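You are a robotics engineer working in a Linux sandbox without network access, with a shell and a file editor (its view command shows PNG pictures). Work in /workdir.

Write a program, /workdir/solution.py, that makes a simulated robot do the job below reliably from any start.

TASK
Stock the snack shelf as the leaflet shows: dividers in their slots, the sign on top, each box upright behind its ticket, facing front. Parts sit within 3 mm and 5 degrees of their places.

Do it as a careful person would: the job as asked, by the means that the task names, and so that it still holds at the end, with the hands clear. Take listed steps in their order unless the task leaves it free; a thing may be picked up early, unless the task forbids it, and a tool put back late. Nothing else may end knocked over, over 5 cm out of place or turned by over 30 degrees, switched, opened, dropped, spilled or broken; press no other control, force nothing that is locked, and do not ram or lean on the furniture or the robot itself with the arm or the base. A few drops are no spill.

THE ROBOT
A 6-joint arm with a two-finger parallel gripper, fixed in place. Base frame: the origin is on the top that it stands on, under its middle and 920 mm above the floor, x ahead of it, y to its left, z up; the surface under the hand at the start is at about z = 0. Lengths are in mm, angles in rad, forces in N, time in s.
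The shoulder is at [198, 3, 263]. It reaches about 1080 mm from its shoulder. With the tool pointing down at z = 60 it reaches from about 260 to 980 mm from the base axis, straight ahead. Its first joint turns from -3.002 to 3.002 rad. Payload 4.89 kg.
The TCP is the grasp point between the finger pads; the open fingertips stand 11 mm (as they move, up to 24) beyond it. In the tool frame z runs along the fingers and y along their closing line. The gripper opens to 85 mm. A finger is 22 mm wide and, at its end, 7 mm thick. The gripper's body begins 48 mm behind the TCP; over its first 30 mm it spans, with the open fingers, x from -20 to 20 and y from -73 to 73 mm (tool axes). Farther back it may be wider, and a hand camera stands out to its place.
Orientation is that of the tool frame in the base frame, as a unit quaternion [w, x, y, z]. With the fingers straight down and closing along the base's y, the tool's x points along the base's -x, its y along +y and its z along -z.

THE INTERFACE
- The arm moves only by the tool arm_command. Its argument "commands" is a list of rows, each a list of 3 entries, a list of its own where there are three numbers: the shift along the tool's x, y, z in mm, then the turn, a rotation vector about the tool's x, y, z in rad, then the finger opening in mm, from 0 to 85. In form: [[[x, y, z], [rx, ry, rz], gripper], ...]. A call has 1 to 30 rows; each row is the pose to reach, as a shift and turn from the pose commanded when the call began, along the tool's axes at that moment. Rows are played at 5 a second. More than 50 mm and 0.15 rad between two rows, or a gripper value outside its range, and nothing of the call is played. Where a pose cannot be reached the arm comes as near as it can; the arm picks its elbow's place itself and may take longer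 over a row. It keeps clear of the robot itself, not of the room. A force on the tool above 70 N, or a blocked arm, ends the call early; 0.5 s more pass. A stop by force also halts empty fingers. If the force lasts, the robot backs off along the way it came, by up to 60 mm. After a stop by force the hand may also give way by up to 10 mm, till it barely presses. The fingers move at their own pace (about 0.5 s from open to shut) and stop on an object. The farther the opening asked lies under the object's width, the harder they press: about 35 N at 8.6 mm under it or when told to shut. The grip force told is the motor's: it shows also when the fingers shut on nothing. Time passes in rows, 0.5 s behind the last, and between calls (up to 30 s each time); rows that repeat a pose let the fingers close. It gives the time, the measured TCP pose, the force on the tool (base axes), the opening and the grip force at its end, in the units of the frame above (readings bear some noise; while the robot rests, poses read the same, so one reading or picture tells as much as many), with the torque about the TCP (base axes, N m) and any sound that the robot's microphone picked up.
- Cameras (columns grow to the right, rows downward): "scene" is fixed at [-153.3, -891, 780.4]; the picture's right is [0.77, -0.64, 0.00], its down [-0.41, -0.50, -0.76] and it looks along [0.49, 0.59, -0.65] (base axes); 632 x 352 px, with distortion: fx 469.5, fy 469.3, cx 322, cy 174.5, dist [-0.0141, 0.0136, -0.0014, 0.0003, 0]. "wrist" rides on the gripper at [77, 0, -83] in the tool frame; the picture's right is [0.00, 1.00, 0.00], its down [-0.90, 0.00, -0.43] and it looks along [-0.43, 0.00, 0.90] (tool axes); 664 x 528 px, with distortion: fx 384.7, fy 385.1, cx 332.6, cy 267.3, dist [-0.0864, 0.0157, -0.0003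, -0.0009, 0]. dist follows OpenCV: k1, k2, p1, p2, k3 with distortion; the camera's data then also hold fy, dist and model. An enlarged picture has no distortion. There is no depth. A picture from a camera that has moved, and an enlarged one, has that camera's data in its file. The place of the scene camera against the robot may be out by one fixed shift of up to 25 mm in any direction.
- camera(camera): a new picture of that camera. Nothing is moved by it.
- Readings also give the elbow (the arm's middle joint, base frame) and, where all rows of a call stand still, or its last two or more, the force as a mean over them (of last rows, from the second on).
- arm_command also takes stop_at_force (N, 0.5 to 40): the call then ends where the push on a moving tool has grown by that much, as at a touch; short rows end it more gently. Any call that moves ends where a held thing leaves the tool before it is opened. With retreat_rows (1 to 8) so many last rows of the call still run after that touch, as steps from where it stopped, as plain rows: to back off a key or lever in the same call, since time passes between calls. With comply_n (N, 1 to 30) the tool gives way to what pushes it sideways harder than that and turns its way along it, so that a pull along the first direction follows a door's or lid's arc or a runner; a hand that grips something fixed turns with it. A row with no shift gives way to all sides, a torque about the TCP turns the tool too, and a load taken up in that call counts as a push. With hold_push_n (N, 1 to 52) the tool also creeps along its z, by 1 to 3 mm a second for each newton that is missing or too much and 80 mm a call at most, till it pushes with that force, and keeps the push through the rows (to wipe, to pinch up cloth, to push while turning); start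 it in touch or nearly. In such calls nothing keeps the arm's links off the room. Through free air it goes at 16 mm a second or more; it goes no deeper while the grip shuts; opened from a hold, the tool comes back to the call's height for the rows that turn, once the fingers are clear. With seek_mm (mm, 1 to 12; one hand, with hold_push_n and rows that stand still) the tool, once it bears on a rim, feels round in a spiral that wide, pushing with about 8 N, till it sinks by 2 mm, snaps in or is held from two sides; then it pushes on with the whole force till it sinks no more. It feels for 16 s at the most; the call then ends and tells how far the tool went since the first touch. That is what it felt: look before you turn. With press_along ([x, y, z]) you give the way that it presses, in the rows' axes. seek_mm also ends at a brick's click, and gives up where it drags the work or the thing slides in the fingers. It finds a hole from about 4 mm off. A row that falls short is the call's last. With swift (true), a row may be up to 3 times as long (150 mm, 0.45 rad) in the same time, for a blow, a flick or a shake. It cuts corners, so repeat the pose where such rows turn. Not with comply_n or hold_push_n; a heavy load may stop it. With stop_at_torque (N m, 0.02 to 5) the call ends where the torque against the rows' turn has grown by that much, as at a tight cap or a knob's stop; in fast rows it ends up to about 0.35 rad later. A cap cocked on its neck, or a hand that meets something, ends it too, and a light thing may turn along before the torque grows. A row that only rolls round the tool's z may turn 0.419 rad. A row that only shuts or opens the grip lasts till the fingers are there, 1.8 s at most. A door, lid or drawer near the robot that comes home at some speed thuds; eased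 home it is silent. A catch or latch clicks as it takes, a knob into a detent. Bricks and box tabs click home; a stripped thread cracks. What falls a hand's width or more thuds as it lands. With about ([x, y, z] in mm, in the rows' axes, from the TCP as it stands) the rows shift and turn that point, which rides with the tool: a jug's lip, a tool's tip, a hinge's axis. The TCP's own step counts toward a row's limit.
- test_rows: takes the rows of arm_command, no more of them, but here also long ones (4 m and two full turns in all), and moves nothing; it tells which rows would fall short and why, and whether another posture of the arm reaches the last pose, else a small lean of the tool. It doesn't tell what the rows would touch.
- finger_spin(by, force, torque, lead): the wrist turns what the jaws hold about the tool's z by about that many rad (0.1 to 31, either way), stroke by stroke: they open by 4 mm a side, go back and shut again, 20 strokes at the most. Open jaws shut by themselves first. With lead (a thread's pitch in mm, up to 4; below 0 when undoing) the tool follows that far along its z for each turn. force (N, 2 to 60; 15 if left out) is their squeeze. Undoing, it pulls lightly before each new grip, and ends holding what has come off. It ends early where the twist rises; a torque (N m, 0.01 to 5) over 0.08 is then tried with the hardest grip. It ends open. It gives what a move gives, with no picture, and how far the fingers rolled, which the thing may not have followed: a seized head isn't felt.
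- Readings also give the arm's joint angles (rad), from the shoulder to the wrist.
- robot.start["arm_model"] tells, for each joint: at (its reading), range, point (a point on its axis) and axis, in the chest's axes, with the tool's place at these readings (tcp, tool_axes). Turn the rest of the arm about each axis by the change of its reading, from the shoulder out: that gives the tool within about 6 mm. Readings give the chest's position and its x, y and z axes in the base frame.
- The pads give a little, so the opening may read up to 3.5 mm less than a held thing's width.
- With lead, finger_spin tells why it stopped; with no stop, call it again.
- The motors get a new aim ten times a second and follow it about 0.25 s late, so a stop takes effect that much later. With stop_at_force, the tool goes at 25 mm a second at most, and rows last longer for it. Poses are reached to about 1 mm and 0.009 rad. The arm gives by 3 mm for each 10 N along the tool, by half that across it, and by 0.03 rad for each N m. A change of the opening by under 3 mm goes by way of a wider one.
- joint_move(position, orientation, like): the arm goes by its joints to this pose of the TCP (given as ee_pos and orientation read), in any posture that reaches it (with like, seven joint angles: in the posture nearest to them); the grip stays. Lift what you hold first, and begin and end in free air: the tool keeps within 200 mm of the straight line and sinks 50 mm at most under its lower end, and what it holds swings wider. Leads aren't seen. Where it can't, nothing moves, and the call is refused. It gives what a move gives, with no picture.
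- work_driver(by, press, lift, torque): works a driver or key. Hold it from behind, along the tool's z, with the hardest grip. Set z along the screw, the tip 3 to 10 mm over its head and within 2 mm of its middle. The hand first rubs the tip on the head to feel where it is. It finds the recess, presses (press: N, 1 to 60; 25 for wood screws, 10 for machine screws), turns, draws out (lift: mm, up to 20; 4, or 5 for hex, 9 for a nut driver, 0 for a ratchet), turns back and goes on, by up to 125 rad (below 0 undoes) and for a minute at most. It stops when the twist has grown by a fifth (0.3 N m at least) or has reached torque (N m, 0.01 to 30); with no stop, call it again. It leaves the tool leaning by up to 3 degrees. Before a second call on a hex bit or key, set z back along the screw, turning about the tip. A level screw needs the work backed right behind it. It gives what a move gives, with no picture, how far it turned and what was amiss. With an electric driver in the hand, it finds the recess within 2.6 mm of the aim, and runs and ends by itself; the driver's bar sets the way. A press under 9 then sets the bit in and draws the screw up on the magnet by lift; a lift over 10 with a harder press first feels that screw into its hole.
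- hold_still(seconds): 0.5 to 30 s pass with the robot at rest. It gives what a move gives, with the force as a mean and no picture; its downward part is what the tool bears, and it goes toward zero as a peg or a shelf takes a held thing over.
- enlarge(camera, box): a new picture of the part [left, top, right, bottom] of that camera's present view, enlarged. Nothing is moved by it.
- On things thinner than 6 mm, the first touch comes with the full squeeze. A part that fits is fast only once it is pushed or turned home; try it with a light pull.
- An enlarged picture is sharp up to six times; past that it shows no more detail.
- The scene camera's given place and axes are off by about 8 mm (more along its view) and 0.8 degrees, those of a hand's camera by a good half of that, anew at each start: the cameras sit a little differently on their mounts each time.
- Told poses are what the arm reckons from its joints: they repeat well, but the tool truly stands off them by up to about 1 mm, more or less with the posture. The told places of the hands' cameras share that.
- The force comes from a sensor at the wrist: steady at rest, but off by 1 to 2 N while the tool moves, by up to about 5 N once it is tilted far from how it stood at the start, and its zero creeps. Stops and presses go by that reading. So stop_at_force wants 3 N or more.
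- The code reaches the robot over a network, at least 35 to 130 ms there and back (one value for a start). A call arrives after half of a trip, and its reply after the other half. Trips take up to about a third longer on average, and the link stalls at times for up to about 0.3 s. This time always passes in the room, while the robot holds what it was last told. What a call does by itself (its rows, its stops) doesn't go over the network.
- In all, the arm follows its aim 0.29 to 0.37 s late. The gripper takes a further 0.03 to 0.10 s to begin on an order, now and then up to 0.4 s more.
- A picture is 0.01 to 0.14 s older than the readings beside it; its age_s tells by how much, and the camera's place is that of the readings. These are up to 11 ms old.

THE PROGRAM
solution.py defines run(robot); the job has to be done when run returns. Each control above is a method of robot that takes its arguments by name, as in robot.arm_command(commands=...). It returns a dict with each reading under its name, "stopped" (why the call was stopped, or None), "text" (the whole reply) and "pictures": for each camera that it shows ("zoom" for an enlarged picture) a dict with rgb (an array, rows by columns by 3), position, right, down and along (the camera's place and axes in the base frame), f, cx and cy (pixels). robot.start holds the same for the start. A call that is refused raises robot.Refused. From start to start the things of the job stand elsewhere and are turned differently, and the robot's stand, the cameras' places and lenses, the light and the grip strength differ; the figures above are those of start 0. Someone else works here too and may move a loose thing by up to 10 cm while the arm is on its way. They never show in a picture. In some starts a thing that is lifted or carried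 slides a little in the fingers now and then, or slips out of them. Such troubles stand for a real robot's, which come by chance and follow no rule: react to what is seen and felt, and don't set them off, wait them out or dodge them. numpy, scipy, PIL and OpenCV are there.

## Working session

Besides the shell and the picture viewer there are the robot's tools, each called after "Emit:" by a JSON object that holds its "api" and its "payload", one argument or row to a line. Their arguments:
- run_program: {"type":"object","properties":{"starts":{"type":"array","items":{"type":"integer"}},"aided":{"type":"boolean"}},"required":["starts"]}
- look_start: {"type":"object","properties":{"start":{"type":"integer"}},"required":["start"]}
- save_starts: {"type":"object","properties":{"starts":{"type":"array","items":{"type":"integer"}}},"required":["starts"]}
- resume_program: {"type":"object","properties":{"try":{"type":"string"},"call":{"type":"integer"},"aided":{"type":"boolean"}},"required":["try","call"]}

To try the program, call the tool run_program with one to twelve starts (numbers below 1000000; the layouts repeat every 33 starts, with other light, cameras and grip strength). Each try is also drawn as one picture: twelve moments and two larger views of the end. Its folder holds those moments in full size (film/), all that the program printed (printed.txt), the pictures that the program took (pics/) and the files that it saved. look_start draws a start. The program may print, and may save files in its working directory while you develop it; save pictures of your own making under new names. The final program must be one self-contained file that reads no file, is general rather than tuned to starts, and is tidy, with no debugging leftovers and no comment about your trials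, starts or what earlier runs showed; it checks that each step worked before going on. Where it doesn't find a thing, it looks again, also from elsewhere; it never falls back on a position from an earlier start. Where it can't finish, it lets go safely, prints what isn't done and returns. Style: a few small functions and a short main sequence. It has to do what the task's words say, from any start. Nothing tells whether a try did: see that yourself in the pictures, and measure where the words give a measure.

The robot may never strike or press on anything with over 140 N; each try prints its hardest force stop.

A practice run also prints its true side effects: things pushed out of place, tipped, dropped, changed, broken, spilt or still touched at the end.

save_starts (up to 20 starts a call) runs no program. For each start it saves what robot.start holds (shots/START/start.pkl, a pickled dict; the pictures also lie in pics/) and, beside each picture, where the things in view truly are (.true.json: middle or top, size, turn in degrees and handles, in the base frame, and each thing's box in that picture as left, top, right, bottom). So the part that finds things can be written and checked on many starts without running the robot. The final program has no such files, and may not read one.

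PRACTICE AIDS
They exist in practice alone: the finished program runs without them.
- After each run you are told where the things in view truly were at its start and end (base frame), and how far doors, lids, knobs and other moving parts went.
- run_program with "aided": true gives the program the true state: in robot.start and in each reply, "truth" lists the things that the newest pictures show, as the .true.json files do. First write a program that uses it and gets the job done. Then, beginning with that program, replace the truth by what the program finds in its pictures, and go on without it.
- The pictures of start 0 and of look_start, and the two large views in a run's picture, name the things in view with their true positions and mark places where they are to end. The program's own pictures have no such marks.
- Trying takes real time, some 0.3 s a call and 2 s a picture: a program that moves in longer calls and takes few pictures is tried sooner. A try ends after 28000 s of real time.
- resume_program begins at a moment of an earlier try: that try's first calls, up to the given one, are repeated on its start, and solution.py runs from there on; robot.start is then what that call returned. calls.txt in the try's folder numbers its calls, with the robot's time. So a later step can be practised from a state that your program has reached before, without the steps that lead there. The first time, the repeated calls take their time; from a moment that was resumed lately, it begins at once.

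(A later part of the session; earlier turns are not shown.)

```bash
cd /workdir && cat src/d_job.py
```

```text
# ---------------------------------------------------------------- planning

@dataclass
class Plan:
    """How a part is taken and where it is set down."""
    cost: float
    flipped: bool
    span: int               # the part's size between the pads
    grasp: np.ndarray       # the tool's pose in the part's frame
    twin: np.ndarray        # the half turn, if any, by which the part is taken the other way round
    seat: np.ndarray        # the part's pose as it is set down
    final: bool = True      # whether that is its place on the shelf

    def pick(self, part):
        return part.at @ self.twin @ self.grasp


def overhead(x, y, z=340):
    """The tool pose with the camera looking straight down, the fingers leading to the left."""
    return pose(x, y, z, yaw=np.degrees(np.arctan2(y, x)) + 90, pitch=25) @ DOWN


@lru_cache
def grasps(part):
    """Ways to hold a part from above, as (cost, span, tool pose in the part's frame)."""
    width, thickness, _ = part.size
    grips = [(0, thickness, yaw) for yaw in (0, 180) if thickness < 80]
    grips += [(4, width, yaw) for yaw in (90, 270) if width < (80 if part.fallen else 40)]
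    tilts = range(-60, 61, 10) if part.fallen else range(-40, 41, 10)
    shifts, found = (0,) if part.socket and not part.fallen else (0, -12, 12), []
    for (cost, span, yaw), tilt, shift, less in product(grips, tilts, shifts, range(0, 25, 4)):
        sin, cos = np.sin(np.radians(abs(tilt))), np.cos(np.radians(tilt))
        depth = part.depth - less - 11 * sin
        touch = min(38, depth / cos) / 2        # from the fingertips to the middle of the contact
        tool = (pose(yaw=yaw) @ pose(shift, 0, touch * cos - depth, pitch=tilt) @ DOWN
                @ pose(z=touch - fingertip(span)))
        if (depth > 11 or not less) and distance(part.shape.points, hand_shape(span + 16).faces(tool)).min() > 6:
            shallow = less / 3 + max(0, 28 - depth) ** 2 / 14
            off_centre = abs(shift) / min(part.pinch, 4)        # its weight turns it in a light pinch
            found.append((cost + abs(tilt / 10) ** 1.5 + off_centre + shallow, span, tool))
    return found


def leaning(part, lean):
    """A part tipped to its front about its foot."""
    height = part.size[2]
    rise = part.size[1] / 2 * np.sin(np.radians(abs(lean)))
    return pose(z=rise - height, roll=lean) @ pose(z=height)


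def plans(part, seats, things):
    """Ways to bring a part to one of the (cost, seat) pairs that the joints and the things
    around allow, roughly the best first."""
    room = lru_cache(None)(lambda span, tool: gap(hand_shape(span), np.frombuffer(tool).reshape(4, 4), things))
    solids = np.vstack([thing.shape.faces(thing.at) for thing in things])
    twins, waiting = [np.eye(4)] + [HALF_TURN] * part.reversible, []
    options = [Plan(cost + extra + 2 * flipped, flipped, span, grasp, twin, seat)
               for (cost, span, grasp), (extra, seat), twin, flipped
               in product(grasps(part), seats, twins, (False, True)) if seat[2] @ grasp[:, 2] < -0.6]
    for number, plan in enumerate(sorted(options, key=lambda one: one.cost)):
        while waiting and waiting[0][0] <= plan.cost:
            yield heappop(waiting)[2]
        ends = plan.pick(part), plan.seat @ plan.grasp
        if all(reachable(tool, plan.flipped, 0.03) for tool in (*ends, raised(ends[0], 60))):
            to_arm = min(arm_room(tool, plan.flipped) for tool in ends)
            to_things = np.array([room(plan.span, tool.tobytes()) for tool in ends])
            body = np.vstack(hand_shape(plan.span).corners[6:])
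            if to_arm > 55 and to_things.min() > 4 and all(
                    apply(tool, body)[:, 2].min() > 16
                    and distance(forearm(tool, plan.flipped), solids).min() > 67 for tool in ends):
                roll = joints(ends[1], plan.flipped)[5] - joints(ends[0], plan.flipped)[5]
                plan.cost += (max(0, 85 - to_arm) / 6 + (np.maximum(12 - to_things, 0) ** 2).sum() / 9
                              + abs(roll) / 4)
                heappush(waiting, (plan.cost, number, plan))
    yield from (plan for _, _, plan in sorted(waiting))


def lookout(part, grasp):
    """The height from which the hand looks at a part."""
    return max(grasp[2, 3] + max(75, 0.6 * part.size[0]), CRUISE + 28)


def hover(part, seat, held, flipped, things):
    """The tool pose above a seat that keeps the part clear of all, even if it has slid down."""
    lift = next(lift for lift in range(10, 400, 5) if gap(part.shape, raised(seat, lift), things) > 10)
    tool = seat @ inv(held)
    return highest(tool, tool[2, 3] + lift + SAG, flipped)


def routes(start, goal, flipped, moving, things):
    """Clear ways from start to goal, the lowest first: up, across and down. `moving` holds the
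    hand and its load as (shape, pose in the tool frame)."""
    hang = max(tool[2, 3] - apply(tool @ on, shape.points)[:, 2].min()
               for tool in (start, goal) for shape, on in moving)
    detours = [None, (pose(yaw=(bearing(start) + bearing(goal)) / 2) @ pose(480))[:2, 3]]
    detours += [thing.at[:2, 3] + facing(thing.at)[:2, :2] @ (-65, side)
                for thing in things if thing.name == "shelf" for side in (-270, 270)]
    for sag in (SAG, 0)[len(moving) == 1:]:
        for z, detour in product(np.arange(CRUISE + hang + sag, CEILING, 20), detours):
            across = [start, goal]
            if detour is not None:
                across.insert(1, pose(*detour - goal[:2, 3]) @ goal)
            across = [highest(tool, z, flipped) for tool in across]
            path = through([start, *across, goal], flipped) or [goal]
            if (min(tool[2, 3] for tool in across) > CRUISE + hang - 15
                    and all(reachable(tool, flipped) for tool in path)
                    and all(gap(shape, raised(tool @ on, -drop), things) > 9
                            for tool in through(across, flipped, 15)
                            for (shape, on), drop in zip(moving, (0, sag)))):
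                yield path


# ---------------------------------------------------------------- the job

class Job:
    def __init__(self, robot):
        self.arm, self.shelf, self.steps = Arm(robot), make_shelf(), make_steps()
        self.parts = sum(self.steps, [])
        self.spots = []                     # bare places on the table
        self.load, self.held = None, None   # the part in the fingers and its pose in the tool frame
        self.taken = None                   # that pose, and a view, from when a box was taken
        self.span = 0                       # the load's size between the pads

    def things(self, *without):
        """What is known to stand on the table."""
        return [thing for thing in [self.shelf] + self.parts
                if thing.at is not None and thing is not self.load and thing not in without]

    def screens(self, *without):
        """The solids that may hide something from the camera."""
        faces = [thing.shape.faces(thing.at) for thing in self.things(*without)]
        if self.load and self.load not in without:
            faces.append(self.load.shape.faces(self.arm.tool @ self.held))
        return faces

    def lose(self, part, near):
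        """Forget where a part, or the one that it stands in for, is."""
        part = next(one for one in self.parts if one.name == part.name)
        part.at, part.done, part.near = None, False, near[:2, 3]

    def vacant(self, part, where):
        """Whether a part may be at a pose without being, or being in, something else."""
        middle = apply(where, np.array([[0, 0, -part.size[2] / 2]]))
        return gap(part.outline, where, self.things()) > -4 and all(
            distance(middle, faces) > 1 for faces in self.screens(self.shelf))

    # ------------------------------------------------------------ getting about

    def travel(self, *goals):
        """Go to the first of the goals that can be reached."""
        arm = self.arm
        moving = [(hand_shape(round(max(arm.width, arm.opening))), np.eye(4))]
        if self.load:
            moving.append((self.load.shape, self.held))
        for goal in goals:
            while gap(moving[0][0], goal, self.things()) < 10:
                goal = raised(goal, 10)
            ways = routes(arm.tool, goal, arm.flipped, moving, self.things())
            for path in filter(arm.allows, islice(ways, 8)):
                return arm.play(path)
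        raise Trouble("there is no way there")

    def set_wrist(self, flipped):
        """Flip the wrist high above the table, where both postures reach."""
        if flipped != self.arm.flipped:
            self.travel(*(pose(yaw=around) @ pose(450, 0, 340, pitch=-20) @ pose(yaw=yaw) @ DOWN
                          for around in (35, 0, 60) for yaw in (-90, 90)))
            self.arm.flip_wrist()

    # ------------------------------------------------------------ finding things

    def look_from(self, tools, at=None):
        """Views from those of the tool poses that can be reached."""
        self.set_wrist(False)
        self.arm.opening, views = 85, []
        for tool in tools:
            with suppress(Trouble):
                self.travel(tool)
                views.append(self.arm.look(at))
        if not views:
            raise Trouble("there is no way to look at it")
        return views

    def look_round(self, radius):
        bearings = np.radians(np.linspace(-70, 90, 9))
        return self.look_from([overhead(radius * np.cos(b), radius * np.sin(b)) for b in bearings])

    def look_about(self, centre, at=None):
        """Look down on a place from four sides."""
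        middle = pose(yaw=bearing(pose(*centre))) @ pose(np.clip(norm(centre), 420, 500))
        return self.look_from([overhead(*(middle @ pose(x, y + 35))[:2, 3])
                               for x, y in ((-80, -110), (80, -110), (80, 110), (-80, 110))], at)

    def look_at(self, part, grasp, aside=False):
        """Look at a part from above a grasp, or from a little to the side of that."""
        z, shift = lookout(part, grasp), aside * (part.size[2] + 90) / 3
        edge_on = [grasp]
        if abs(grasp[:3, 1] @ part.at[:3, 1]) < 0.7 and not part.fallen:
            edge_on = [pose(*grasp[:3, 3], heading(grasp) + turn) @ DOWN for turn in (90, -90)]
        tools = [highest(tool @ pose(y=y), z, self.arm.flipped) for tool in edge_on for y in {shift, -shift}]
        self.arm.opening = 85 if part.fallen else 60
        self.travel(*sorted(tools, key=lambda tool: abs(norm(tool[:2, 3]) - 420)))
        return self.arm.look()

    def find_shelf(self, views):
        """Find the shelf, then settle its pose and the camera's from four closer views."""
        shelf = self.shelf
        for guess in search(shelf, views, pose(350), 500, 5, keep=2):
            shelf.at = guess
            close = self.look_from([facing(shelf.at) @ pose(*stand) @ DOWN for stand in
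                                    [(30, -40, 250, 90, 0), (70, -100, 250, 0, 20),
                                     (70, 100, 250, 0, 20), (30, 40, 250, -90, 0)]])
            calibrate(shelf, close)
            if fit(shelf.shape, shelf.at, close, np.zeros(6), [1.5])[1] > 0.5:
                return True
            self.arm.mount[:] = np.eye(4)
        shelf.at = None
        return False

    def survey(self):
        """Find the shelf and the parts. The small ones, which hide least, come last."""
        views = next((views for views in map(self.look_round, (470, 540)) if self.find_shelf(views)), None)
        if not views:
            raise Trouble("the shelf was not found")
        self.spots = bare_spots(self.shelf, views)[:4]
        for size, alike in groupby(sorted(self.parts, key=lambda p: p.size[::-1], reverse=True),
                                   key=lambda p: p.size):
            alike = list(alike)
            guess = pose(300, 0, TRAY_FLOOR + size[2], yaw=-90)
            for _, where in sightings(alike[0], views, guess, 750, self.screens(), 4 * len(alike)):
                if alike and self.vacant(alike[0], where):
                    alike.pop(0).at = where

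    def candidates(self, forms, views, centre, radius):
        """Where a part may be in one of its forms, as (rating, form, pose), the best first."""
        guesses = [(forms[0], self.shelf.at @ forms[0].place, 10)]
        for form in forms:
            floors = [2] + [tier[1] for tier in TIERS] * (form.size[2] < 10)
            guesses += [(form, pose(*centre, floor + form.size[2]), radius) for floor in floors]
        found = [(rating, form, where) for form, guess, reach in guesses for rating, where
                 in sightings(form, views, guess, reach, self.screens(), 3, (3, 4, 4))
                 if self.vacant(form, where)]
        return sorted(found, key=lambda one: -one[0])

    def seek(self, part):
        """Find a part again: round where it was lost, else standing anywhere on the table. Gives
        the part if it stands, else a stand-in for it."""
        for local in (True, False)[part.near is None:]:
            forms = [part] + fallen_forms(part) * local
            views = self.look_about(part.near) if local else self.look_round(500)
            found = self.candidates(forms, views, *((part.near, 220) if local else ((300, 0), 750)))
            for _, _, rough in found[:2]:
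                close = self.look_about(rough[:2, 3], rough[:3, 3])
                for rating, form, where in self.candidates(forms, close, rough[:2, 3], 40)[:1]:
                    if rating > 0.5:
                        form.at = where
                        return form
        raise Trouble("it was not found")

    def track_shelf(self, view):
        """Bring the poses of the shelf and of what it bears up to date; gives how they moved."""
        shelf, others = self.shelf, self.screens(self.shelf)
        where, support = fit(shelf.shape, shelf.at, [view], (2, 2, 0.3, 0, 0, 0.2), (3, 1.5), others)
        if support < 0.5:
            where, support = max((fit(shelf.shape, start, [view], (3, 3, 0.3, 0, 0, 1), others=others)
                                  for start in search(shelf, [view], shelf.at, 120, 2, turn=30)),
                                 key=lambda one: one[1])
        if support < 0.45:
            raise Trouble("the shelf is not where it was")
        moved = pose(*where[:3, 3], heading(where)) @ inv(shelf.at)
        for thing in [shelf] + [part for part in self.parts if part.done]:
            thing.at = moved @ thing.at
        return moved

    def in_place(self, part, views):
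        """Whether views from above show a part in its place."""
        place, others = self.shelf.at @ part.place, self.screens(part)
        if part.socket:
            return any(norm(offset(place, where)) < 7
                       for _, where in sightings(part, views, place, 4, others, 1, (0.3, 2, 0)))
        where, support = fit_top(part, place, views[-1:], others)
        miss = offset(place, where)
        return support > 0.45 and norm(miss[:2]) < 3.2 and abs(miss[5]) < 5

    # ------------------------------------------------------------ choosing a plan

    def shelf_seats(self, part):
        """The part's place. A box may go in leaning a little, to keep the hand clear; it then
        starts a little to the front, as it rocks back when it is let go. A low one rocks less,
        and a brittle one must not touch the lip."""
        place, ahead = self.shelf.at @ part.place, 0.05 if part.brittle or part.size[2] < 64 else 0.125
        return [(lean ** 2 / 16, place @ pose(y=-ahead * lean) @ leaning(part, lean))
                for lean in ((0,) if part.socket else (0, 3, 5, 7, 9))]

    def table_seats(self, rest):
        """The bare places on the table, for a part that rests there in the given way."""
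        return [(rank, pose(*spot, yaw=yaw) @ rest)
                for rank, spot in enumerate(self.spots) for yaw in range(0, 360, 45)]

    def seats(self, part):
        """Where a part may go next, as (final, seats), the most useful first: to its place or
        turned up on the table, else just out into the open."""
        width, _, height = part.size
        if part.place is None:
            yield False, self.table_seats(pose(z=width / 2, pitch=-90) @ pose(z=height / 2))
        else:
            yield True, self.shelf_seats(part)
        if part.fallen or not (part.socket or min(norm(self.spots - part.at[:2, 3], axis=1)) < 15):
            yield False, self.table_seats(pose(z=height))

    def workable(self, part, plan):
        """Whether the arm can carry out a plan, with a little to spare toward its base."""
        arm, things, held = self.arm, self.things(part), inv(plan.grasp)
        pick, put = plan.pick(part), plan.seat @ plan.grasp
        over = hover(part, plan.seat, held, plan.flipped, things)
        moving = [(hand_shape(plan.span), np.eye(4)), (part.shape, held)]
        carry = next(routes(pick, over, plan.flipped, moving, things), None)
        if not carry:
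            return False
        self.set_wrist(plan.flipped)
        above = highest(pick, lookout(part, pick), arm.flipped)
        fetch = next(routes(arm.tool, above, arm.flipped, [(hand_shape(60), np.eye(4))], things), None)
        inward = pose(*-6 * put[:2, 3] / norm(put[:2, 3]))
        return fetch and arm.allows(fetch + [pick] + carry + [inward @ over, inward @ put])

    def choose(self, part):
        """The best workable plan, to the shelf or else to the table. Among like ones, those that
        need no flip of the wrist go first."""
        for final, seats in self.seats(part):
            tried = {False: [], True: []}
            for _, band in groupby(plans(part, seats, self.things(part)), lambda one: one.cost // 4):
                for plan in sorted(band, key=lambda one: one.flipped != self.arm.flipped):
                    wrists = np.array([(tool @ pose(60, 0, -160))[:3, 3]
                                       for tool in (plan.pick(part), plan.seat @ plan.grasp)])
                    if all(norm(wrists - others, axis=1).max() > 9 for others in tried[plan.flipped]):
                        if self.workable(part, plan):
                            return replace(plan, final=final)
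                        tried[plan.flipped].append(wrists)
        raise Trouble("there is no way to take it")

    # ------------------------------------------------------------ handling

    def approach(self, part):
        """Go above the part, and look until it is where the plan has it."""
        for _ in range(3):
            plan, expected = self.choose(part), part.at
            views = [self.look_at(part, plan.pick(part), aside)
                     for aside in ((True, False) if part.socket else (False,))]
            seen = sightings(part, views, expected, 12, self.screens(part), 2)
            if part.fallen:
                seen = [one for one in seen if norm(offset(expected, one[1])) < 20]
            if not seen:
                break
            part.at = fit_top(part, seen[0][1], views, self.screens(part), 3 if part.socket else 7.5)[0]
            if norm(offset(expected, part.at)) < 6:
                return plan
        self.lose(part, expected)
        raise Trouble("it is not where it was seen")

    def opening(self, part, span, tool, most):
        """How wide the fingers may open round a part without touching its neighbours."""
        return min(span + np.clip(gap(hand_shape(span), tool, self.things(part)), 5, most), 85)

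    def pick(self, part, plan):
        arm, grasp = self.arm, plan.pick(part)
        arm.opening = self.opening(part, plan.span, grasp, 14)
        arm.move(raised(grasp, to=arm.tool[2, 3]), 15)
        if part.size[2] < 10:       # too thin to judge its height by sight: feel for the table
            arm.follow(line(arm.tool, raised(grasp, -6), arm.flipped, 3), stop_at_force=4)
            arm.move(raised(arm.tool, 1.5))
        else:
            arm.move(grasp, 5, stop_at_force=6)
        arm.squeeze(plan.span, part.pinch)
        x, _, z = offset(grasp, arm.tool)[:3]
        self.load, self.held, self.span = part, pose(-x, 0, -z) @ inv(plan.grasp), plan.span
        self.taken = None if part.skin is None else (self.held, arm.look())
        width = arm.width
        arm.move(raised(arm.tool, 25), 8)
        if arm.width < width - 1.5:
            self.drop()
            raise Trouble("the fingers slid off it")

    def check_hold(self, view):
        """Measure how the load sits in the fingers: it may have slid, or turned at a bump."""
        held, marks = fit_hold(self.load, *self.taken, view) if self.taken else (self.held, 0)
        if marks > 12:
            self.held = held
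        elif not self.arm.holding:
            raise Trouble("it left the fingers")

    def plug_in(self, seat):
        """Lower the load into a socket, feeling for it if need be; tells whether it is home."""
        arm, part, goal = self.arm, self.load, seat @ inv(self.held)
        above = lambda: arm.tool[2, 3] - goal[2, 3]
        if not arm.descend(goal, part.socket + 20, 5, 6):
            arm.descend(goal, -13, 2.5, 6)
        for _ in range(3):
            if arm.holding and above() > 4:
                arm.feel_in()
            if not arm.holding or above() < -12:
                return False
            if above() < 4 or arm.held_fast(seat[:3, np.argmin(part.size)]):
                return True
        return False

    def set_down(self, seat):
        """Lower the load until it bears; tells whether it then rests squarely on the seat."""
        arm, goal = self.arm, seat @ inv(self.held)
        if not arm.descend(goal, 50, 5, 4):
            arm.descend(goal, 2 if self.load.brittle else -1 if self.taken else -8, 4, 4)
        self.check_hold(arm.look())
        miss = offset(seat, arm.tool @ self.held)
        return not self.taken or (miss[2] < 5 and abs(miss[4]) < 4)

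    def put(self, seat, final):
        """Bring the load over a seat and lower it in. A bump tips it; then try a little aside."""
        arm, part, aside = self.arm, self.load, 0
        lower = self.plug_in if part.socket and (final or not part.fallen) else self.set_down
        for _ in range(4):
            self.travel(hover(part, seat, self.held, arm.flipped, self.things()))
            view = arm.look()
            self.check_hold(view)
            if final:
                seat = self.track_shelf(view) @ seat
            if lower(seat @ pose(aside)):
                return self.release(self.shelf.at @ part.place if final else seat)
            if self.taken:
                aside += 1.3 * np.sign(offset(seat, arm.tool @ self.held)[4])
        raise Trouble("it does not go in")

    def release(self, rest):
        arm, part = self.arm, self.load
        part.at, self.load = rest, None
        if part.fallen:
            self.lose(part, rest)
        arm.grip(self.opening(part, self.span, arm.tool, 10))
        arm.move(raised(arm.tool, 55), 12)

    def drop(self):
        """Open the fingers on a load that has slipped, or that has nowhere to go."""
        self.lose(self.load, self.arm.tool)
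        self.load = None
        self.arm.grip(self.span + 10)

    def verify(self, part, grasp):
        """Look whether the part stands in its place, from a second side if in doubt."""
        part.at, views = self.shelf.at @ part.place, []
        for aside in (False, True):
            views.append(self.look_at(part, grasp, aside))
            if self.in_place(part, views):
                part.done = True
                return
        self.lose(part, part.at)
        raise Trouble("it is not in its place")

    def stock(self, part):
        """Bring a part to its place, by way of the bare table if it cannot go there as it lies."""
        for _ in range(4):
            form = self.seek(part) if part.at is None else part
            if form is part and norm(offset(self.shelf.at @ part.place, part.at)) < 5:
                part.done = True
                return
            plan = self.approach(form)
            self.pick(form, plan)
            self.put(plan.seat, plan.final)
            if plan.final:
                return self.verify(part, form.at @ plan.grasp)
        raise Trouble("it does not stand up")

    def recover(self):
        """Set down what is still held, and get the hand clear."""
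        arm, part = self.arm, self.load
        if part:
            turn = heading(arm.tool @ self.held)
            seats = [pose(*spot, part.size[2], turn) for spot in self.spots]
            for seat in [part.at] * 2 if part.socket and not part.fallen else seats:
                if self.load and arm.holding:
                    with suppress(Trouble):
                        self.put(seat, final=False)
        if self.load:
            self.drop()
        arm.follow(line(arm.tool, highest(arm.tool, arm.tool[2, 3] + 60, arm.flipped), arm.flipped, 12))

    def withdraw(self):
        """Lift the hand high above the shelf."""
        self.look_from([overhead(*(pose(yaw=bearing(self.shelf.at)) @ pose(420, 35))[:2, 3])])

    def attempt(self, name, action, *arguments):
        """Do something, and recover if it does not work."""
        try:
            action(*arguments)
        except Trouble as trouble:
            print(f"{name}: {trouble}")
            with suppress(Trouble):
                self.recover()


def run(robot):
    job = Job(robot)
    job.attempt("survey", job.survey)
    if job.spots:
        for step in job.steps:
            for part in 2 * [part for part in step for _ in range(2)]:
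                if not part.done:
                    job.attempt(part.name, job.stock, part)
        job.attempt("withdrawal", job.withdraw)
    print("Not done:", [part.name for part in job.parts if not part.done])
```

```bash
cd /workdir && cat src/b_vision.py src/z_debug.py; cat g5.py lg2.sh
```

```text
# ---------------------------------------------------------------- seeing

MARGIN = np.array([24, 16])     # pixels by which a picture grows as it is undistorted


def sample(image, pixels):
    """Values of an image at pixels given as an array of rows by columns by 2."""
    return cv2.remap(image, pixels.astype(np.float32), None, cv2.INTER_LINEAR,
                     borderMode=cv2.BORDER_REPLICATE).astype(np.float32)


def likeness(rgb, colour):
    """From 0 to 1: how well pixels match a hue and saturation, or white, in any light."""
    hue, saturation, value = cv2.split(cv2.cvtColor(np.float32(rgb) / 255, cv2.COLOR_RGB2HSV))
    if colour is WHITE:
        return np.clip(1.6 * value - 0.5, 0, 1) * np.clip(1.6 - 4 * saturation, 0, 1)
    off_hue = ((hue - colour[0] + 180) % 360 - 180) / (4 + 3 / colour[1])
    off_saturation = np.log((saturation + 0.02) / colour[1]) / 0.4
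    return np.exp(-0.5 * (off_hue ** 2 + off_saturation ** 2)) * np.clip(value / 0.15 - 1, 0, 1)


class View:
    """A wrist picture without distortion. `mount` is the camera's error, shared by all views."""

    def __init__(self, picture, tool, opening, mount):
        axes = np.array([picture["right"], picture["down"], picture["along"]]).T
        self.told = frame(Rotation.from_matrix(axes), picture["position"])
        self.tool, self.mount = tool, mount
        lens = np.array([[picture["f"], 0, picture["cx"]],
                         [0, picture.get("fy", picture["f"]), picture["cy"]], [0, 0, 1]])
        rows, columns = picture["rgb"].shape[:2]
        self.lens = lens.copy()
        self.lens[:2, 2] += MARGIN
        x, y = cv2.initUndistortRectifyMap(lens, np.array(picture.get("dist", np.zeros(5))), None,
                                           self.lens, (columns, rows) + 2 * MARGIN, cv2.CV_32FC1)
        rgb = cv2.remap(picture["rgb"], x, y, cv2.INTER_CUBIC, borderMode=cv2.BORDER_REPLICATE)
        rgb = cv2.GaussianBlur(np.float32(rgb), (0, 0), 0.7)
        self.rgb = np.uint8(rgb.round())
        self.slopes = [np.int16(cv2.Sobel(rgb, -1, dx, 1 - dx).round()) for dx in (1, 0)]
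        self.level = np.int16(8 * (cv2.blur(rgb.mean(2), (7, 7)) + 25))     # scaled like the slopes
        free = ((x > 2) & (y > 2) & (x < columns - 3) & (y < rows - 3)).astype(np.uint8)
        for corners in hand_shape(round(opening)).corners[:7]:
            outline = cv2.convexHull(self.project(apply(tool, corners)).astype(np.int32))
            cv2.fillConvexPoly(free, outline, 0)
        self.free = cv2.erode(free, np.ones((9, 9)), borderValue=0)

    @property
    def camera(self):
        return self.told @ self.mount

    def project(self, points):
        rays = apply(inv(self.camera), points) @ self.lens.T
        return rays[:, :2] / np.maximum(rays[:, 2:], 1)

    def shows(self, points, faces):
        seen = sample(self.free, self.project(points)[None])[0] > 0.5
        seen[seen] = ~hidden(points[seen], self.camera[:3, 3], faces)
        return seen

    @cached_property
    def level_edges(self):
        """Edge strength times cos and sin of twice the heading that a level edge would have."""
        dx, dy = np.float32(self.slopes)
        twice = ((dx + 1j * dy) ** 2).sum(2)
        slope = np.sqrt(twice)
        v, u = np.indices(slope.shape)
        line = np.dstack([slope.real, slope.imag, -slope.real * u - slope.imag * v])
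        normal = line @ (self.lens @ self.camera[:3, :3].T)
        angle = 2 * np.arctan2(normal[..., 1], normal[..., 0])
        strength = abs(slope) / (abs(slope) + 0.08 * self.level)
        return np.dstack([-strength * np.cos(angle), -strength * np.sin(angle)]).astype(np.float32)


def from_above(views, images, corner, cells, cell, z):
    """The mean of the views' images on a level grid of square cells at height z."""
    total, count = 0, np.float32(0.2)
    grid = np.array([[cell, 0, corner[0]], [0, cell, corner[1]], [0, 0, z], [0, 0, 1]])
    for view, image in zip(views, images):
        warp = view.lens @ inv(view.camera)[:3] @ grid
        blur = 0.5 * cell * view.lens[0, 0] / max(view.camera[2, 3] - z, 50)
        seen, values = (cv2.warpPerspective(layer, warp, (cells, cells), flags=cv2.WARP_INVERSE_MAP
                                            | cv2.INTER_LINEAR).reshape(cells, cells, -1)
                        for layer in (view.free, cv2.GaussianBlur(image, (0, 0), blur)))
        total, count = total + seen * values, count + seen
    return total / count


def search(thing, views, guess, radius, cell, turn=180, keep=4):
    """The likeliest poses within a radius and a turn about the vertical from the guess."""
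    tilt = pose(z=guess[2, 3], yaw=-heading(guess)) @ pose(*-guess[:3, 3]) @ guess
    points, ways = apply(tilt, thing.outline.points), thing.outline.ways @ tilt[:3, :3].T
    top = (abs(ways[:, 2]) < 0.1) & (distance(points + (0, 0, 1), thing.shape.faces(tilt)) > 0.5)
    points, ways = points[top], np.exp(2j * np.arctan2(ways[top, 1], ways[top, 0]))
    rim = int((norm(points[:, :2], axis=1).max() + 15) / cell)
    inner = int(radius / cell)
    grid = guess[:2, 3] - (inner + rim) * cell, 2 * (inner + rim) + 1, cell
    edges, layers = [view.level_edges for view in views], []
    for z in np.unique(points[:, 2].round()):
        level = points[:, 2].round() == z
        layers.append((from_above(views, edges, *grid, z), points[level], ways[level] / len(ways)))
    for colour, weight, spots in thing.paint:
        spots, images = apply(tilt, spots), [likeness(view.rgb, colour) for view in views]
        layers.append((from_above(views, images, *grid, spots[:, 2].max()), spots,
                       np.full(len(spots), 0.6 * weight / len(spots))))
    yaws = heading(guess) + np.linspace(-turn, turn, 2 + int(turn * rim / 50))
    best, best_yaw = np.full((2, 2 * inner + 1, 2 * inner + 1), -1, np.float32)
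    for yaw in yaws:
        score = 0
        for image, spots, weights in layers:
            if np.iscomplexobj(weights):
                weights = (weights * np.exp(2j * np.radians(yaw))).view(float)
            kernel = np.zeros((2 * rim + 1, 2 * rim + 1, image.shape[2]), np.float32)
            u, v = (apply(pose(yaw=yaw), spots)[:, :2] / cell + rim).round().astype(int).T
            np.add.at(kernel, (v, u), weights.reshape(len(spots), -1))
            score = score + cv2.matchTemplate(image, kernel, cv2.TM_CCORR)
        best_yaw[score > best], best = yaw, np.maximum(score, best)
    v, u = np.nonzero(best == cv2.dilate(best, np.ones((9, 9))))
    return [pose(*guess[:2, 3] + (np.array([u[i], v[i]]) - inner) * cell, 0, best_yaw[v[i], u[i]])
            @ tilt for i in np.argsort(-best[v, u])[:keep]]


def edge_profiles(shape, where, view, others, steps):
    """For each visible edge point: the picture's edges at those steps (mm) across it, and how
    far the point moves across for each of the six ways to move the shape."""
    points = apply(where, shape.points)
    seen = view.shows(points, np.vstack([shape.faces(where), *others]))
    if shape.plain:     # its creases show less surely than its outline, so they count half
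        rays = points - view.camera[:3, 3]
        seen[::2] &= distance(points + rays / norm(rays[0]), shape.faces(where))[::2] > -0.02
    if not seen.any():
        return np.zeros((0, len(steps))), np.zeros((0, 6))
    points, pixels = points[seen], view.project(points[seen])
    along = view.project(points + shape.ways[seen] @ where[:3, :3].T) - pixels
    along /= norm(along, axis=1, keepdims=True) + 1e-9
    across = along[:, ::-1] * (1, -1)
    scale = np.maximum(view.lens[0, 0] / apply(inv(view.camera), points)[:, 2:], 1.6)
    moves = [((view.project(apply(where @ twist(0.1 * way), shape.points[seen])) - pixels)
              * across).sum(1) for way in np.eye(6)]
    probes = pixels[:, None] + (scale * steps)[..., None] * across[:, None]
    dx, dy = (sample(slope, probes) for slope in view.slopes)
    crossing, running = (norm(dx * way[:, None, :1] + dy * way[:, None, 1:], axis=2)
                         for way in (across, along))
    peaks = (crossing >= np.roll(crossing, 1, 1)) & (crossing > np.roll(crossing, -1, 1))
    peaks[:, [0, -1]] = False
    slope = (np.maximum(crossing - running, 0) / sample(view.level, probes)) ** 2
    return peaks * slope / (slope + 0.04 ** 2), np.array(moves).T / (0.1 * scale)


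def fit(shape, start, views, slack, reaches=(5, 2.5, 1.5), others=()):
    """Move a shape onto the pictures' edges. `slack` is the doubt about the start pose in its
    six ways. Gives the pose and the share of its visible edges that the pictures bear out."""
    shift, stiffness = np.zeros(6), np.diag(1 / np.maximum(slack, 1e-3) ** 2)
    for reach in reaches:
        steps = np.linspace(-reach, reach, 41)
        peaks, moves = map(np.vstack, zip(*(
            edge_profiles(shape, start @ twist(shift), view, others, steps) for view in views)))
        change = np.zeros(6)
        for spread in np.geomspace(reach / 2, reach / 5, 10):
            pull = peaks * np.exp(-0.5 * ((steps - (moves @ change)[:, None]) / spread) ** 2)
            trust = pull.sum(1) / (pull.sum(1) + 0.4)
            aims = pull @ steps / (pull.sum(1) + 1e-9)
            change = np.linalg.solve(moves.T * trust @ moves + stiffness,
                                     moves.T @ (trust * aims) - stiffness @ shift)
        shift += change
    near = abs(steps - (moves @ change)[:, None]) < 0.8
    return start @ twist(shift), (peaks * near).max(1).sum() / (len(peaks) + 8)


def mean_over(points, faces, views, measure, unseen):
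    """The mean of measure(view, pixels) over a patch; views count by how large they show it."""
    total, weight = 20 * unseen, 20
    for view in views:
        pixels = view.project(points[view.shows(points, faces)]).astype(np.float32)
        if len(pixels) > 2:
            area = cv2.contourArea(cv2.convexHull(pixels))
            total, weight = total + area * measure(view, pixels[None]).mean(), weight + area
    return total / weight


def looks_right(thing, where, views, others):
    """How well a thing's colours and its lettering show, were it at that pose."""
    def colour_match(colour):
        return lambda view, pixels: likeness(sample(view.rgb, pixels), colour)

    def print_contrast(view, pixels):
        slope = norm(np.dstack([sample(slope, pixels) for slope in view.slopes]), axis=2)
        return slope / (slope + 0.1 * sample(view.level, pixels))

    faces = np.vstack([thing.shape.faces(where), *others])
    colours = sum(weight * mean_over(apply(where, spots), faces, views, colour_match(colour), 0)
                  for colour, weight, spots in thing.paint)
    if thing.lettering is None:
        return colours, 0
    return colours, mean_over(apply(where, thing.lettering), faces, views, print_contrast, 0.25)


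def sightings(part, views, guess, radius, others, keep=4, slack=(0.3, 0, 0)):
    """Convincing poses of a part near a guess as (rating, pose), the best first. `slack` is the
    doubt about its height and its two ways of leaning."""
    found, plain = [], part.lettering is None
    cell = 1.5 if radius < 200 else 2.5
    for start in search(part, views, guess, radius, cell, 90 if plain else 180, keep) + [guess]:
        for turned in [start] if plain else [start, start @ HALF_TURN]:
            where, support = fit(part.outline, turned, views, (3, 3, *slack, 4), others=others)
            colours, lettering = looks_right(part, where, views, others)
            rating = support * np.sqrt(max(colours, 0))
            if rating > 0.25:
                found.append((rating + lettering / 2, where))
    return sorted(found, key=lambda one: -one[0])


def fit_top(part, guess, views, others, reach=3):
    """The exact pose of a standing part, sought so far along its width from the guess; and how
    well the views bear out its top."""
    settings = views, (1.5, 1, 0.1, 0, 0, 1), (2, 1.5), others
    where, support = max((fit(part.top, guess @ pose(x), *settings)
                          for x in np.arange(-reach, reach + 1, 1.5)), key=lambda one: one[1])
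    return fit(part.outline, where, *settings)[0], support


def print_marks(view):
    """Pixels and descriptors of small marks in the strip of a view between the fingers."""
    grey = np.log(view.rgb.mean(2, np.float32) + 20)
    detail = np.tanh(6 * (grey - cv2.GaussianBlur(grey, (0, 0), 5)))
    strip = abs(np.indices(grey.shape)[1] - view.lens[0, 2]) < 110
    marks, looks = cv2.SIFT_create(nOctaveLayers=5).detectAndCompute(np.uint8(128 + 127 * detail),
                                                                      np.uint8(strip))
    return np.array([mark.pt for mark in marks]), looks


def fit_hold(part, held, first, view):
    """How a box sits in the fingers, judged by its print, which sat at `held` in the first view.
    It may have slid or turned on the pads, and given a little in the other three ways. Also
    gives how many marks bear that out."""
    def misses(move):
        return np.append(first.project(apply(first.tool @ twist(move) @ held, points)) - pixels, 2 * move[1::2])

    (before, looks), (after, new_looks) = print_marks(first), print_marks(view)
    pairs = [(a.queryIdx, a.trainIdx) for a, b in cv2.BFMatcher().knnMatch(looks, new_looks, k=2)
             if a.distance < 0.8 * b.distance]
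    if not pairs:
        return held, 0
    before, after = (pixels[index] for pixels, index in zip((before, after), np.transpose(pairs)))
    where = first.tool @ held
    skin = part.skin[~hidden(apply(where, part.skin), first.camera[:3, 3], part.shape.faces(where))]
    apart = before[:, None] - first.project(apply(where, skin))
    nearest, on_box = norm(apart, axis=2).argmin(1), norm(apart, axis=2).min(1) < 8
    points, pixels = skin[nearest][on_box], (after - apart[range(len(apart)), nearest])[on_box]
    if len(points) < 3:
        return held, 0
    best = min((least_squares(misses, (0, 0, slide, 0, turn, 0), loss="cauchy")
                for slide, turn in ((0, 0), (10, 0), (20, 0), (0, -45), (0, 45))), key=lambda one: one.cost)
    return twist(best.x) @ held, (norm(best.fun[:-3].reshape(-1, 2), axis=1) < 2).sum()


def bare_spots(shelf, views):
    """Places on the table behind the shelf, those that the views show to be plainest first."""
    edges = [np.minimum(norm(np.dstack(view.slopes), axis=2) / view.level, 0.2) for view in views]
    clutter = cv2.GaussianBlur(from_above(views, edges, (-800, -800), 320, 5, 0), (0, 0), 11)
    spots = apply(facing(shelf.at), np.mgrid[160:201:40, -120:121:40, :1].reshape(3, -1).T)[:, :2]
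    return sorted(spots, key=lambda spot: clutter[tuple(((spot[::-1] + 800) / 5).astype(int))])


def calibrate(shelf, views):
    """Find the camera's mount error and the shelf's pose from views of the shelf."""
    def misses(values):
        views[0].mount[:] = twist(values[:6])
        where = shelf.at @ pose(*values[6:])
        return np.concatenate([(view.project(apply(where, points)) - pixels).ravel() / 10
                               for view, points, pixels in matches] + [values[8:9]])

    for slack in (3, 1):
        matches = []
        for view in views:
            guess = search(shelf, [view], shelf.at, 24, 2, turn=4)[0] if slack > 1 else shelf.at
            where = fit(shelf.shape, guess, [view], slack * np.array([1, 1, 1, 0.2, 0.2, 0.3]),
                        (4, 3, 2, 1.5))[0]
            seen = view.shows(apply(where, shelf.shape.points), shelf.shape.faces(where))
            points = shelf.shape.points[seen]
            matches.append((view, points, view.project(apply(where, points))))
        values = least_squares(misses, np.r_[offset(np.eye(4), views[0].mount), np.zeros(4)]).x
        misses(values)
        shelf.at = shelf.at @ pose(*values[6:])


# ---- practice-only logging
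import pickle as _pk, time as _time, traceback as _tb
np.set_printoptions(precision=1, suppress=True, linewidth=200)
_S = dict(n=0, job=None, truth=[], t0=_time.time())
_log = open("log.txt", "w")
def _say(*a):
    print(*a, file=_log, flush=True)
def _p(T):
    return "None" if T is None else "(%.1f %.1f %.1f | %.1f)" % (*T[:3, 3], heading(T))
class _Robot:
    def __init__(s, r):
        s.r, s.start, s.calls, s.last = r, r.start, 0, r.start
        s.Refused = r.Refused
    def __getattr__(s, name):
        def call(**kw):
            o = getattr(s.r, name)(**kw); s.calls += 1
            job = _S["job"]
            if name == "camera" or name == "enlarge":
                if name == "enlarge": _say("   zoom", kw["box"], list(o["pictures"]), o["pictures"]["zoom"]["rgb"].shape)
                _S["n"] += 1
                pic = o["pictures"]["zoom" if name == "enlarge" else "wrist"]
                st = dict(shelf=job.shelf.at, parts=[p.at for p in job.parts], mount=job.arm.mount.copy(), held=job.held, load=job.load and job.load.name, done=[p.done for p in job.parts])
                q = {k: v for k, v in pic.items() if k != "rgb"}
                q["png"] = cv2.imencode(".png", pic["rgb"])[1]
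                _pk.dump(dict(pic=q, state={k: v for k, v in s.last.items() if k not in ("pictures", "truth")}, truth=o.get("truth"), job=st), open("v%03d.pkl" % _S["n"], "wb"))
                _say("   #%d view %d" % (s.calls, _S["n"]))
                _S["truth"] = o.get("truth") or []
                if job.load:
                    c = apply(job.arm.tool @ job.held, np.array([0, 0, -job.load.size[2] / 2]))
                    ts = [t for t in _S["truth"] if "centre" in t and norm(t["centre"] - c) < 35 and "stepped" not in t["name"]]
                    if ts:
                        t = min(ts, key=lambda t: norm(t["centre"] - c)); _say("      held truth - belief", t["centre"] - c, t.get("yaw"), t.get("tilt"))
                for t in _S["truth"]:
                    if "yaw" in t and "divider" not in t["name"]:
                        old = _S.get(t["name"]); _S[t["name"]] = t
                        if old and norm(np.subtract(old["centre"], t["centre"])) > 2.5:
                            _say("      TRUTH", t["name"], old["centre"], old["yaw"], "->", t["centre"], t["yaw"], t.get("tilt"))
            elif name == "test_rows":
                if "every row" not in o["text"]: _say("   #%d test:" % s.calls, o["text"][:100])
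            else:
                s.last = o
                if "seek_mm" in kw: _say("   SEEK", *[l for l in o["text"].split("\n") if "first touch" in l or "felt" in l])
                _say("   #%d %s n=%d t=%.0f" % (s.calls, name[:5], len(kw.get("commands", [])), o["clock"]), o["ee_pos"], "F", o["contact_force"], "w", o["width"], o["grasp_force"], o["stopped"] or "", o.get("sound") or "", *[l for l in o["text"].split("\n") if "sound" in l or "heard" in l])
            return o
        return call
def _wrap(cls, name, show):
    f = getattr(cls, name)
    def g(self, *a, **k):
        r = f(self, *a, **k)
        try: show(self, r, *a)
        except Exception as e: _say("logfail", name, e)
        return r
    setattr(cls, name, g)
_init = Job.__init__
def _i(self, robot):
    _init(self, robot); _S["job"] = self
ONLY = []
Job.__init__ = _i
_stock = Job.stock
def _st(self, part):
    if ONLY and not any(k in part.name for k in ONLY): return
    _say("==", part.name, _p(part.at), "real %.0f cpu %.0f" % (_time.time() - _S["t0"], _time.process_time()))
    try: _stock(self, part)
    except Trouble as e:
        _say("!! TROUBLE", part.name, e); raise
Job.stock = _st
_wrap(Job, "choose", lambda s, r, p, *a: _say("  plan flip", r.flipped, "cost %.1f" % r.cost, "span", r.span, "lean %.0f" % np.degrees(np.arccos(min(1, r.seat[2, 2]))), "tilt %.0f" % np.degrees(np.arccos(-r.grasp[2, 2])), "tip", apply(r.grasp, np.array([0, 0, fingertip(r.span)])), "final", r.final, "at", _p(p.at)))
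_wrap(Job, "survey", lambda s, r: _say("  survey", *[p.name + _p(p.at) for p in s.parts], "spots", *s.spots))
_wrap(Job, "find_shelf", lambda s, r, *a: _say("  shelf", r, _p(s.shelf.at), "mount", offset(np.eye(4), s.arm.mount)))
_wrap(Job, "candidates", lambda s, r, p, v, c, rad: _say("  cands r", rad, *["%.2f %s %s t%.0f;" % (q, f.size, _p(w), np.degrees(np.arccos(min(1, w[2, 2])))) for q, f, w in r[:4]]))
_wrap(Job, "seek", lambda s, r, p: _say("  seek found", r.size, _p(r.at)))
_wrap(Job, "in_place", lambda s, r, p, v: _say("  in_place", r))
def _fol(s, r, path):
    if not r: _say("        err", s.tool[:3, 3] - path[-1][:3, 3], np.round(offset(path[-1], s.tool)[3:] * 10), "dz")
_wrap(Arm, "follow", _fol)
_wrap(Job, "set_down", lambda s, r, seat: _say("   lower miss", offset(seat, s.arm.tool @ s.held), r))
_wrap(Job, "plug_in", lambda s, r, seat: _say("   lower miss", offset(seat, s.arm.tool @ s.held), r))
_wrap(Arm, "held_fast", lambda s, r, way: _say("   TUG", r))
_wrap(Arm, "grip", lambda s, r, o: 15 < o < 30 and _say("   SQUEEZE %.1f" % s.opening, s.width, s.robot.last["grasp_force"], r))
_fh = fit_hold
def fit_hold(part, held, first, view):
    r = _fh(part, held, first, view)
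    _say("     fit check_hold", offset(held, r[0])[[0, 2, 4]], "marks %d" % r[1])
    return r
_ft = fit_top
def fit_top(part, guess, view, others, reach=3):
    import sys
    r = _ft(part, guess, view, others, reach)
    _say("     fit", "verify" if sys._getframe(1).f_code.co_name == "in_place" else "top", offset(guess, r[0])[[0, 1, 5]], "support %.2f" % r[1])
    return r
_sg = sightings
def sightings(part, views, guess, radius, others, keep=4, slack=(0.3, 0, 0)):
    r = _sg(part, views, guess, radius, others, keep, slack)
    if radius in (4, 12):
        _say("     fit", "verify" if radius < 5 else "sightings", *["%s %.2f" % (offset(guess, w)[[0, 1, 5]], q) for q, w in r[:2]])
    return r
DROP = {}
_play = Arm.play
def _pl(self, path, **k):
    job = _S["job"]
    import sys
    if job.load and job.load.name in DROP and sys._getframe(1).f_code.co_name == "travel":
        _play(self, path[:max(1, int(DROP.pop(job.load.name) * len(path)))])
        was = self.opening
        _say("   DROPPING at", _p(self.tool @ job.held))
        self.grip(job.span + 5); self.grip(was)
        raise Trouble("dropped on purpose")
    _play(self, path, **k)
Arm.play = _pl
_fit = fit
def fit(shape, start, views, slack, reaches=(5, 2.5, 1.5), others=()):
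    r = _fit(shape, start, views, slack, reaches, others)
    import sys
    who = sys._getframe(1).f_code.co_name
    if who not in ("calibrate", "sightings", "<genexpr>", "fit_top"):
        _say("     fit", who, offset(start, r[0]), "support %.2f" % r[1], _p(r[0]))
    return r
_run = run
TEST = None
def run(robot):
    if TEST:
        rng = np.random.default_rng(int(robot.start["pictures"]["wrist"]["rgb"].sum()))
        names = [p.name for p in sum(make_steps(), [])]
        names = names[:8] if TEST == "dividers" or (TEST == "mixed" and rng.random() < 0.4) else names[10:]
        for n in rng.choice(names, 3, replace=False):
            ONLY.append(str(n)); DROP[str(n)] = rng.uniform(0.1, 0.95)
        _say("TEST", DROP)
    try: _run(_Robot(robot))
    except Exception:
        _say(_tb.format_exc()); print(_tb.format_exc()[-700:])
    _say("END real %.0f cpu %.0f" % (_time.time() - _S["t0"], _time.process_time()))
import re,glob,sys
for f in sorted(sum((glob.glob(f'runs/{a}*/log.txt') for a in sys.argv[1:]),[])):
    L=open(f).read().split('\n');T={}
    for l in open(f.replace('log.txt','calls.txt')):
        m=re.match(r'\s*(\d+)\D+?([\d.]+) s',l) or re.match(r'\s*(\d+)\D.*?([\d]+\.\d+)',l)
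        if m: T[int(m.group(1))]=float(m.group(2))
    out=[];name=''
    for i,l in enumerate(L):
        if l.startswith('== '): name=l[3:6]
        if 'SQUEEZE' in l and name in('waf','gum','fig'):
            p=[x for x in L[i-3:i] if '#' in x][-1];n=int(re.search(r'#(\d+)',p).group(1))
            F=re.search(r'F \[(.*?)\]',p).group(1)
            h=next((x for x in L[i:i+4] if 'held truth' in x),'')
            out.append('%s %s %.2fs%s'%(name,'/'.join(l.split()[1:4]),T[n]-T[n-1],'L'*('left' in p)))
    print(f[5:-8],*out,sep=' | ')
#!/bin/sh
# lg2.sh RUN NAME [width] : all attempts of a part
awk -v n="== $2" '/^== /{f=(index($0,n)==1)} f' runs/$1/log.txt | grep -v "^        err" | sed -e 's/stopped in row \([0-9]*\): the force on the tool changed.*/TOUCH \1/' -e 's/stopped in row \([0-9]*\): the held thing left.*/LEFT \1/' -e 's/arm_c //' -e 's/  */ /g' -e 's/would fall short: //' | cut -c1-${3:-150}
```

```bash
cd /workdir && python3 g5.py 060 061 062 063 064 065 | cut -c1-220 | grep -i wafer; ./lg2.sh 065_start168 "wafers" 200 | head -70
```

```text
== wafers (321.2 353.4 100.3 | -96.0) real 804 cpu 54
 plan flip False cost 9.9 span 30 lean 9 tilt 0 tip [ 0. 0. -28.] final True at (321.2 353.4 100.3 | -96.0)
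 #284 n=9 t=421 [320.8, 353.2, 169.2] F [0.0, 1.6, 0.0] w 60.1 0.1 
 #285 view 55
 fit sightings [-1.8 0.7 0.7] 0.86 [-1.8 0.7 0.7] 0.86
 fit top [ 0. 0. -0.] support 0.91
 #286 n=2 t=423 [322.4, 355.1, 169.4] F [0.2, 1.6, 0.0] w 43.3 0.1 
 #287 n=16 t=427 [322.3, 355.0, 95.8] F [-0.6, 2.0, 1.0] w 43.3 0.1 
 #288 n=3 t=428 [322.2, 355.0, 95.9] F [0.7, 1.5, 0.8] w 30.8 0.1 LEFT 3
 SQUEEZE 28.8 30.8 0.1 LEFT 3
 #289 n=3 t=430 [322.2, 355.0, 95.9] F [0.6, 2.0, 0.8] w 42.8 0.0 
 #290 n=3 t=431 [322.2, 355.0, 95.9] F [0.0, 2.0, 1.1] w 28.0 0.2 
 SQUEEZE 27.8 28.0 0.2 None
 #291 n=3 t=433 [322.2, 355.0, 95.8] F [0.1, 2.2, 1.2] w 42.8 0.1 
 #292 n=3 t=434 [322.2, 355.0, 95.8] F [0.1, 2.0, 1.2] w 26.7 0.1 
 SQUEEZE 26.8 26.7 0.1 None
 #293 n=3 t=436 [322.2, 355.0, 95.7] F [0.5, 2.0, 1.1] w 42.8 0.0 
!! TROUBLE wafers the grasp missed
 #294 n=6 t=438 [321.7, 354.7, 155.9] F [-0.2, 1.9, -0.8] w 42.8 0.2 
== wafers (322.1 355.1 100.5 | -95.3) real 825 cpu 55
 plan flip False cost 9.9 span 30 lean 9 tilt 0 tip [ 0. 0. -28.] final True at (322.1 355.1 100.5 | -95.3)
 #297 n=2 t=440 [322.4, 355.2, 171.1] F [0.1, 1.2, -0.7] w 60.1 0.2 
 #298 view 56
 fit sightings [-0.1 0.5 1. ] 0.70 [0.4 0.4 1.2] 0.69
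 fit top [-0.2 -0.1 -0.1] support 0.40
 #299 n=2 t=441 [322.4, 355.2, 171.1] F [0.1, 1.6, -0.8] w 42.8 0.2 
 #300 n=17 t=446 [322.4, 355.2, 95.5] F [0.2, 1.6, 1.0] w 42.8 0.1 
 #301 n=3 t=447 [322.5, 355.3, 95.5] F [-0.7, 1.4, 0.4] w 28.8 0.0 
 SQUEEZE 28.8 28.8 0.0 None
 #302 n=3 t=449 [322.5, 355.3, 95.5] F [-0.6, 1.5, 0.6] w 42.8 0.0 
 #303 n=3 t=450 [322.5, 355.2, 95.4] F [-0.5, 1.6, 0.7] w 28.0 0.1 
 SQUEEZE 27.8 28.0 0.1 None
 #304 n=3 t=452 [322.5, 355.2, 95.4] F [-0.3, 1.6, 0.9] w 42.8 0.0 
 #305 n=3 t=453 [322.4, 355.2, 95.9] F [0.0, 1.9, 0.6] w 26.7 0.1 
 SQUEEZE 26.8 26.7 0.1 None
 #306 n=3 t=455 [322.4, 355.2, 95.9] F [-0.1, 2.1, 0.6] w 42.8 0.0 
!! TROUBLE wafers the grasp missed
 #307 n=7 t=457 [322.3, 355.4, 155.7] F [0.2, 1.7, -0.1] w 42.8 0.1 
== wafers (322.5 355.3 100.6 | -94.4) real 988 cpu 64
 plan flip False cost 9.9 span 30 lean 9 tilt 0 tip [ 0. 0. -28.] final True at (322.5 355.3 100.6 | -94.4)
 #382 n=25 t=567 [381.2, 278.0, 276.1] F [0.9, 1.4, 0.0] w 60.1 0.0 
 #383 n=8 t=570 [322.7, 356.0, 171.5] F [-0.4, 1.7, 0.5] w 60.1 0.1 
 #384 view 72
 fit sightings [1.7 0.1 1.4] 0.65 [1.6 0.1 1.4] 0.64
 fit top [ 0.8 -0. 0.7] support 0.46
 #385 n=3 t=571 [322.6, 353.2, 171.7] F [0.3, 1.9, 0.4] w 43.3 0.1 
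 #386 n=17 t=576 [322.7, 352.7, 95.4] F [0.0, 2.2, 0.8] w 43.3 0.0 
 #387 n=3 t=577 [322.6, 352.7, 95.3] F [0.2, 2.4, 0.5] w 29.3 0.1 
 SQUEEZE 28.8 29.3 0.1 None
 #388 n=3 t=579 [322.7, 352.7, 95.3] F [0.3, 1.8, 0.6] w 43.3 0.1 
 #389 n=3 t=580 [322.6, 352.7, 95.3] F [0.0, 1.9, 1.0] w 28.0 0.0 
 SQUEEZE 27.8 28.0 0.0 None
 #390 n=3 t=582 [322.6, 352.7, 95.2] F [0.1, 2.3, 1.1] w 43.3 0.1 
 #391 n=3 t=584 [322.6, 352.7, 95.2] F [0.3, 2.2, 1.3] w 27.2 0.1 
 SQUEEZE 26.8 27.2 0.1 None
 #392 n=3 t=585 [322.7, 352.7, 95.2] F [0.0, 1.9, 1.3] w 43.3 0.0 
!! TROUBLE wafers the grasp missed
 #393 n=6 t=587 [322.2, 352.6, 156.0] F [0.1, 1.9, -0.2] w 43.3 0.0 
== wafers (322.4 352.8 100.5 | -92.3) real 1020 cpu 68
 plan flip False cost 9.9 span 30 lean 9 tilt 0 tip [ 0. 0. -28.] final True at (322.4 352.8 100.5 | -92.3)
 #396 n=2 t=589 [322.2, 352.6, 170.7] F [0.5, 1.8, -0.2] w 60.1 0.0 
 #397 view 73
 fit sightings [-0.4 0.7 1. ] 0.71 [0.3 0.8 1.4] 0.66
 fit top [-1.3 0.4 -0.4] support 0.53
 #398 n=2 t=591 [323.5, 354.7, 170.8] F [0.0, 1.9, 0.0] w 44.0 0.1 
 #399 n=17 t=595 [323.7, 354.9, 95.7] F [0.6, 1.7, 0.5] w 44.0 0.1 
 #400 n=3 t=596 [323.5, 354.8, 95.7] F [-0.4, 2.0, 0.8] w 29.3 0.0 
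 SQUEEZE 28.8 29.3 0.0 None
 #401 n=3 t=598 [323.5, 354.8, 95.7] F [0.0, 2.1, 0.4] w 44.0 0.0 
 #402 n=3 t=600 [323.5, 354.8, 95.6] F [-0.4, 2.2, 0.4] w 28.0 0.1 
```

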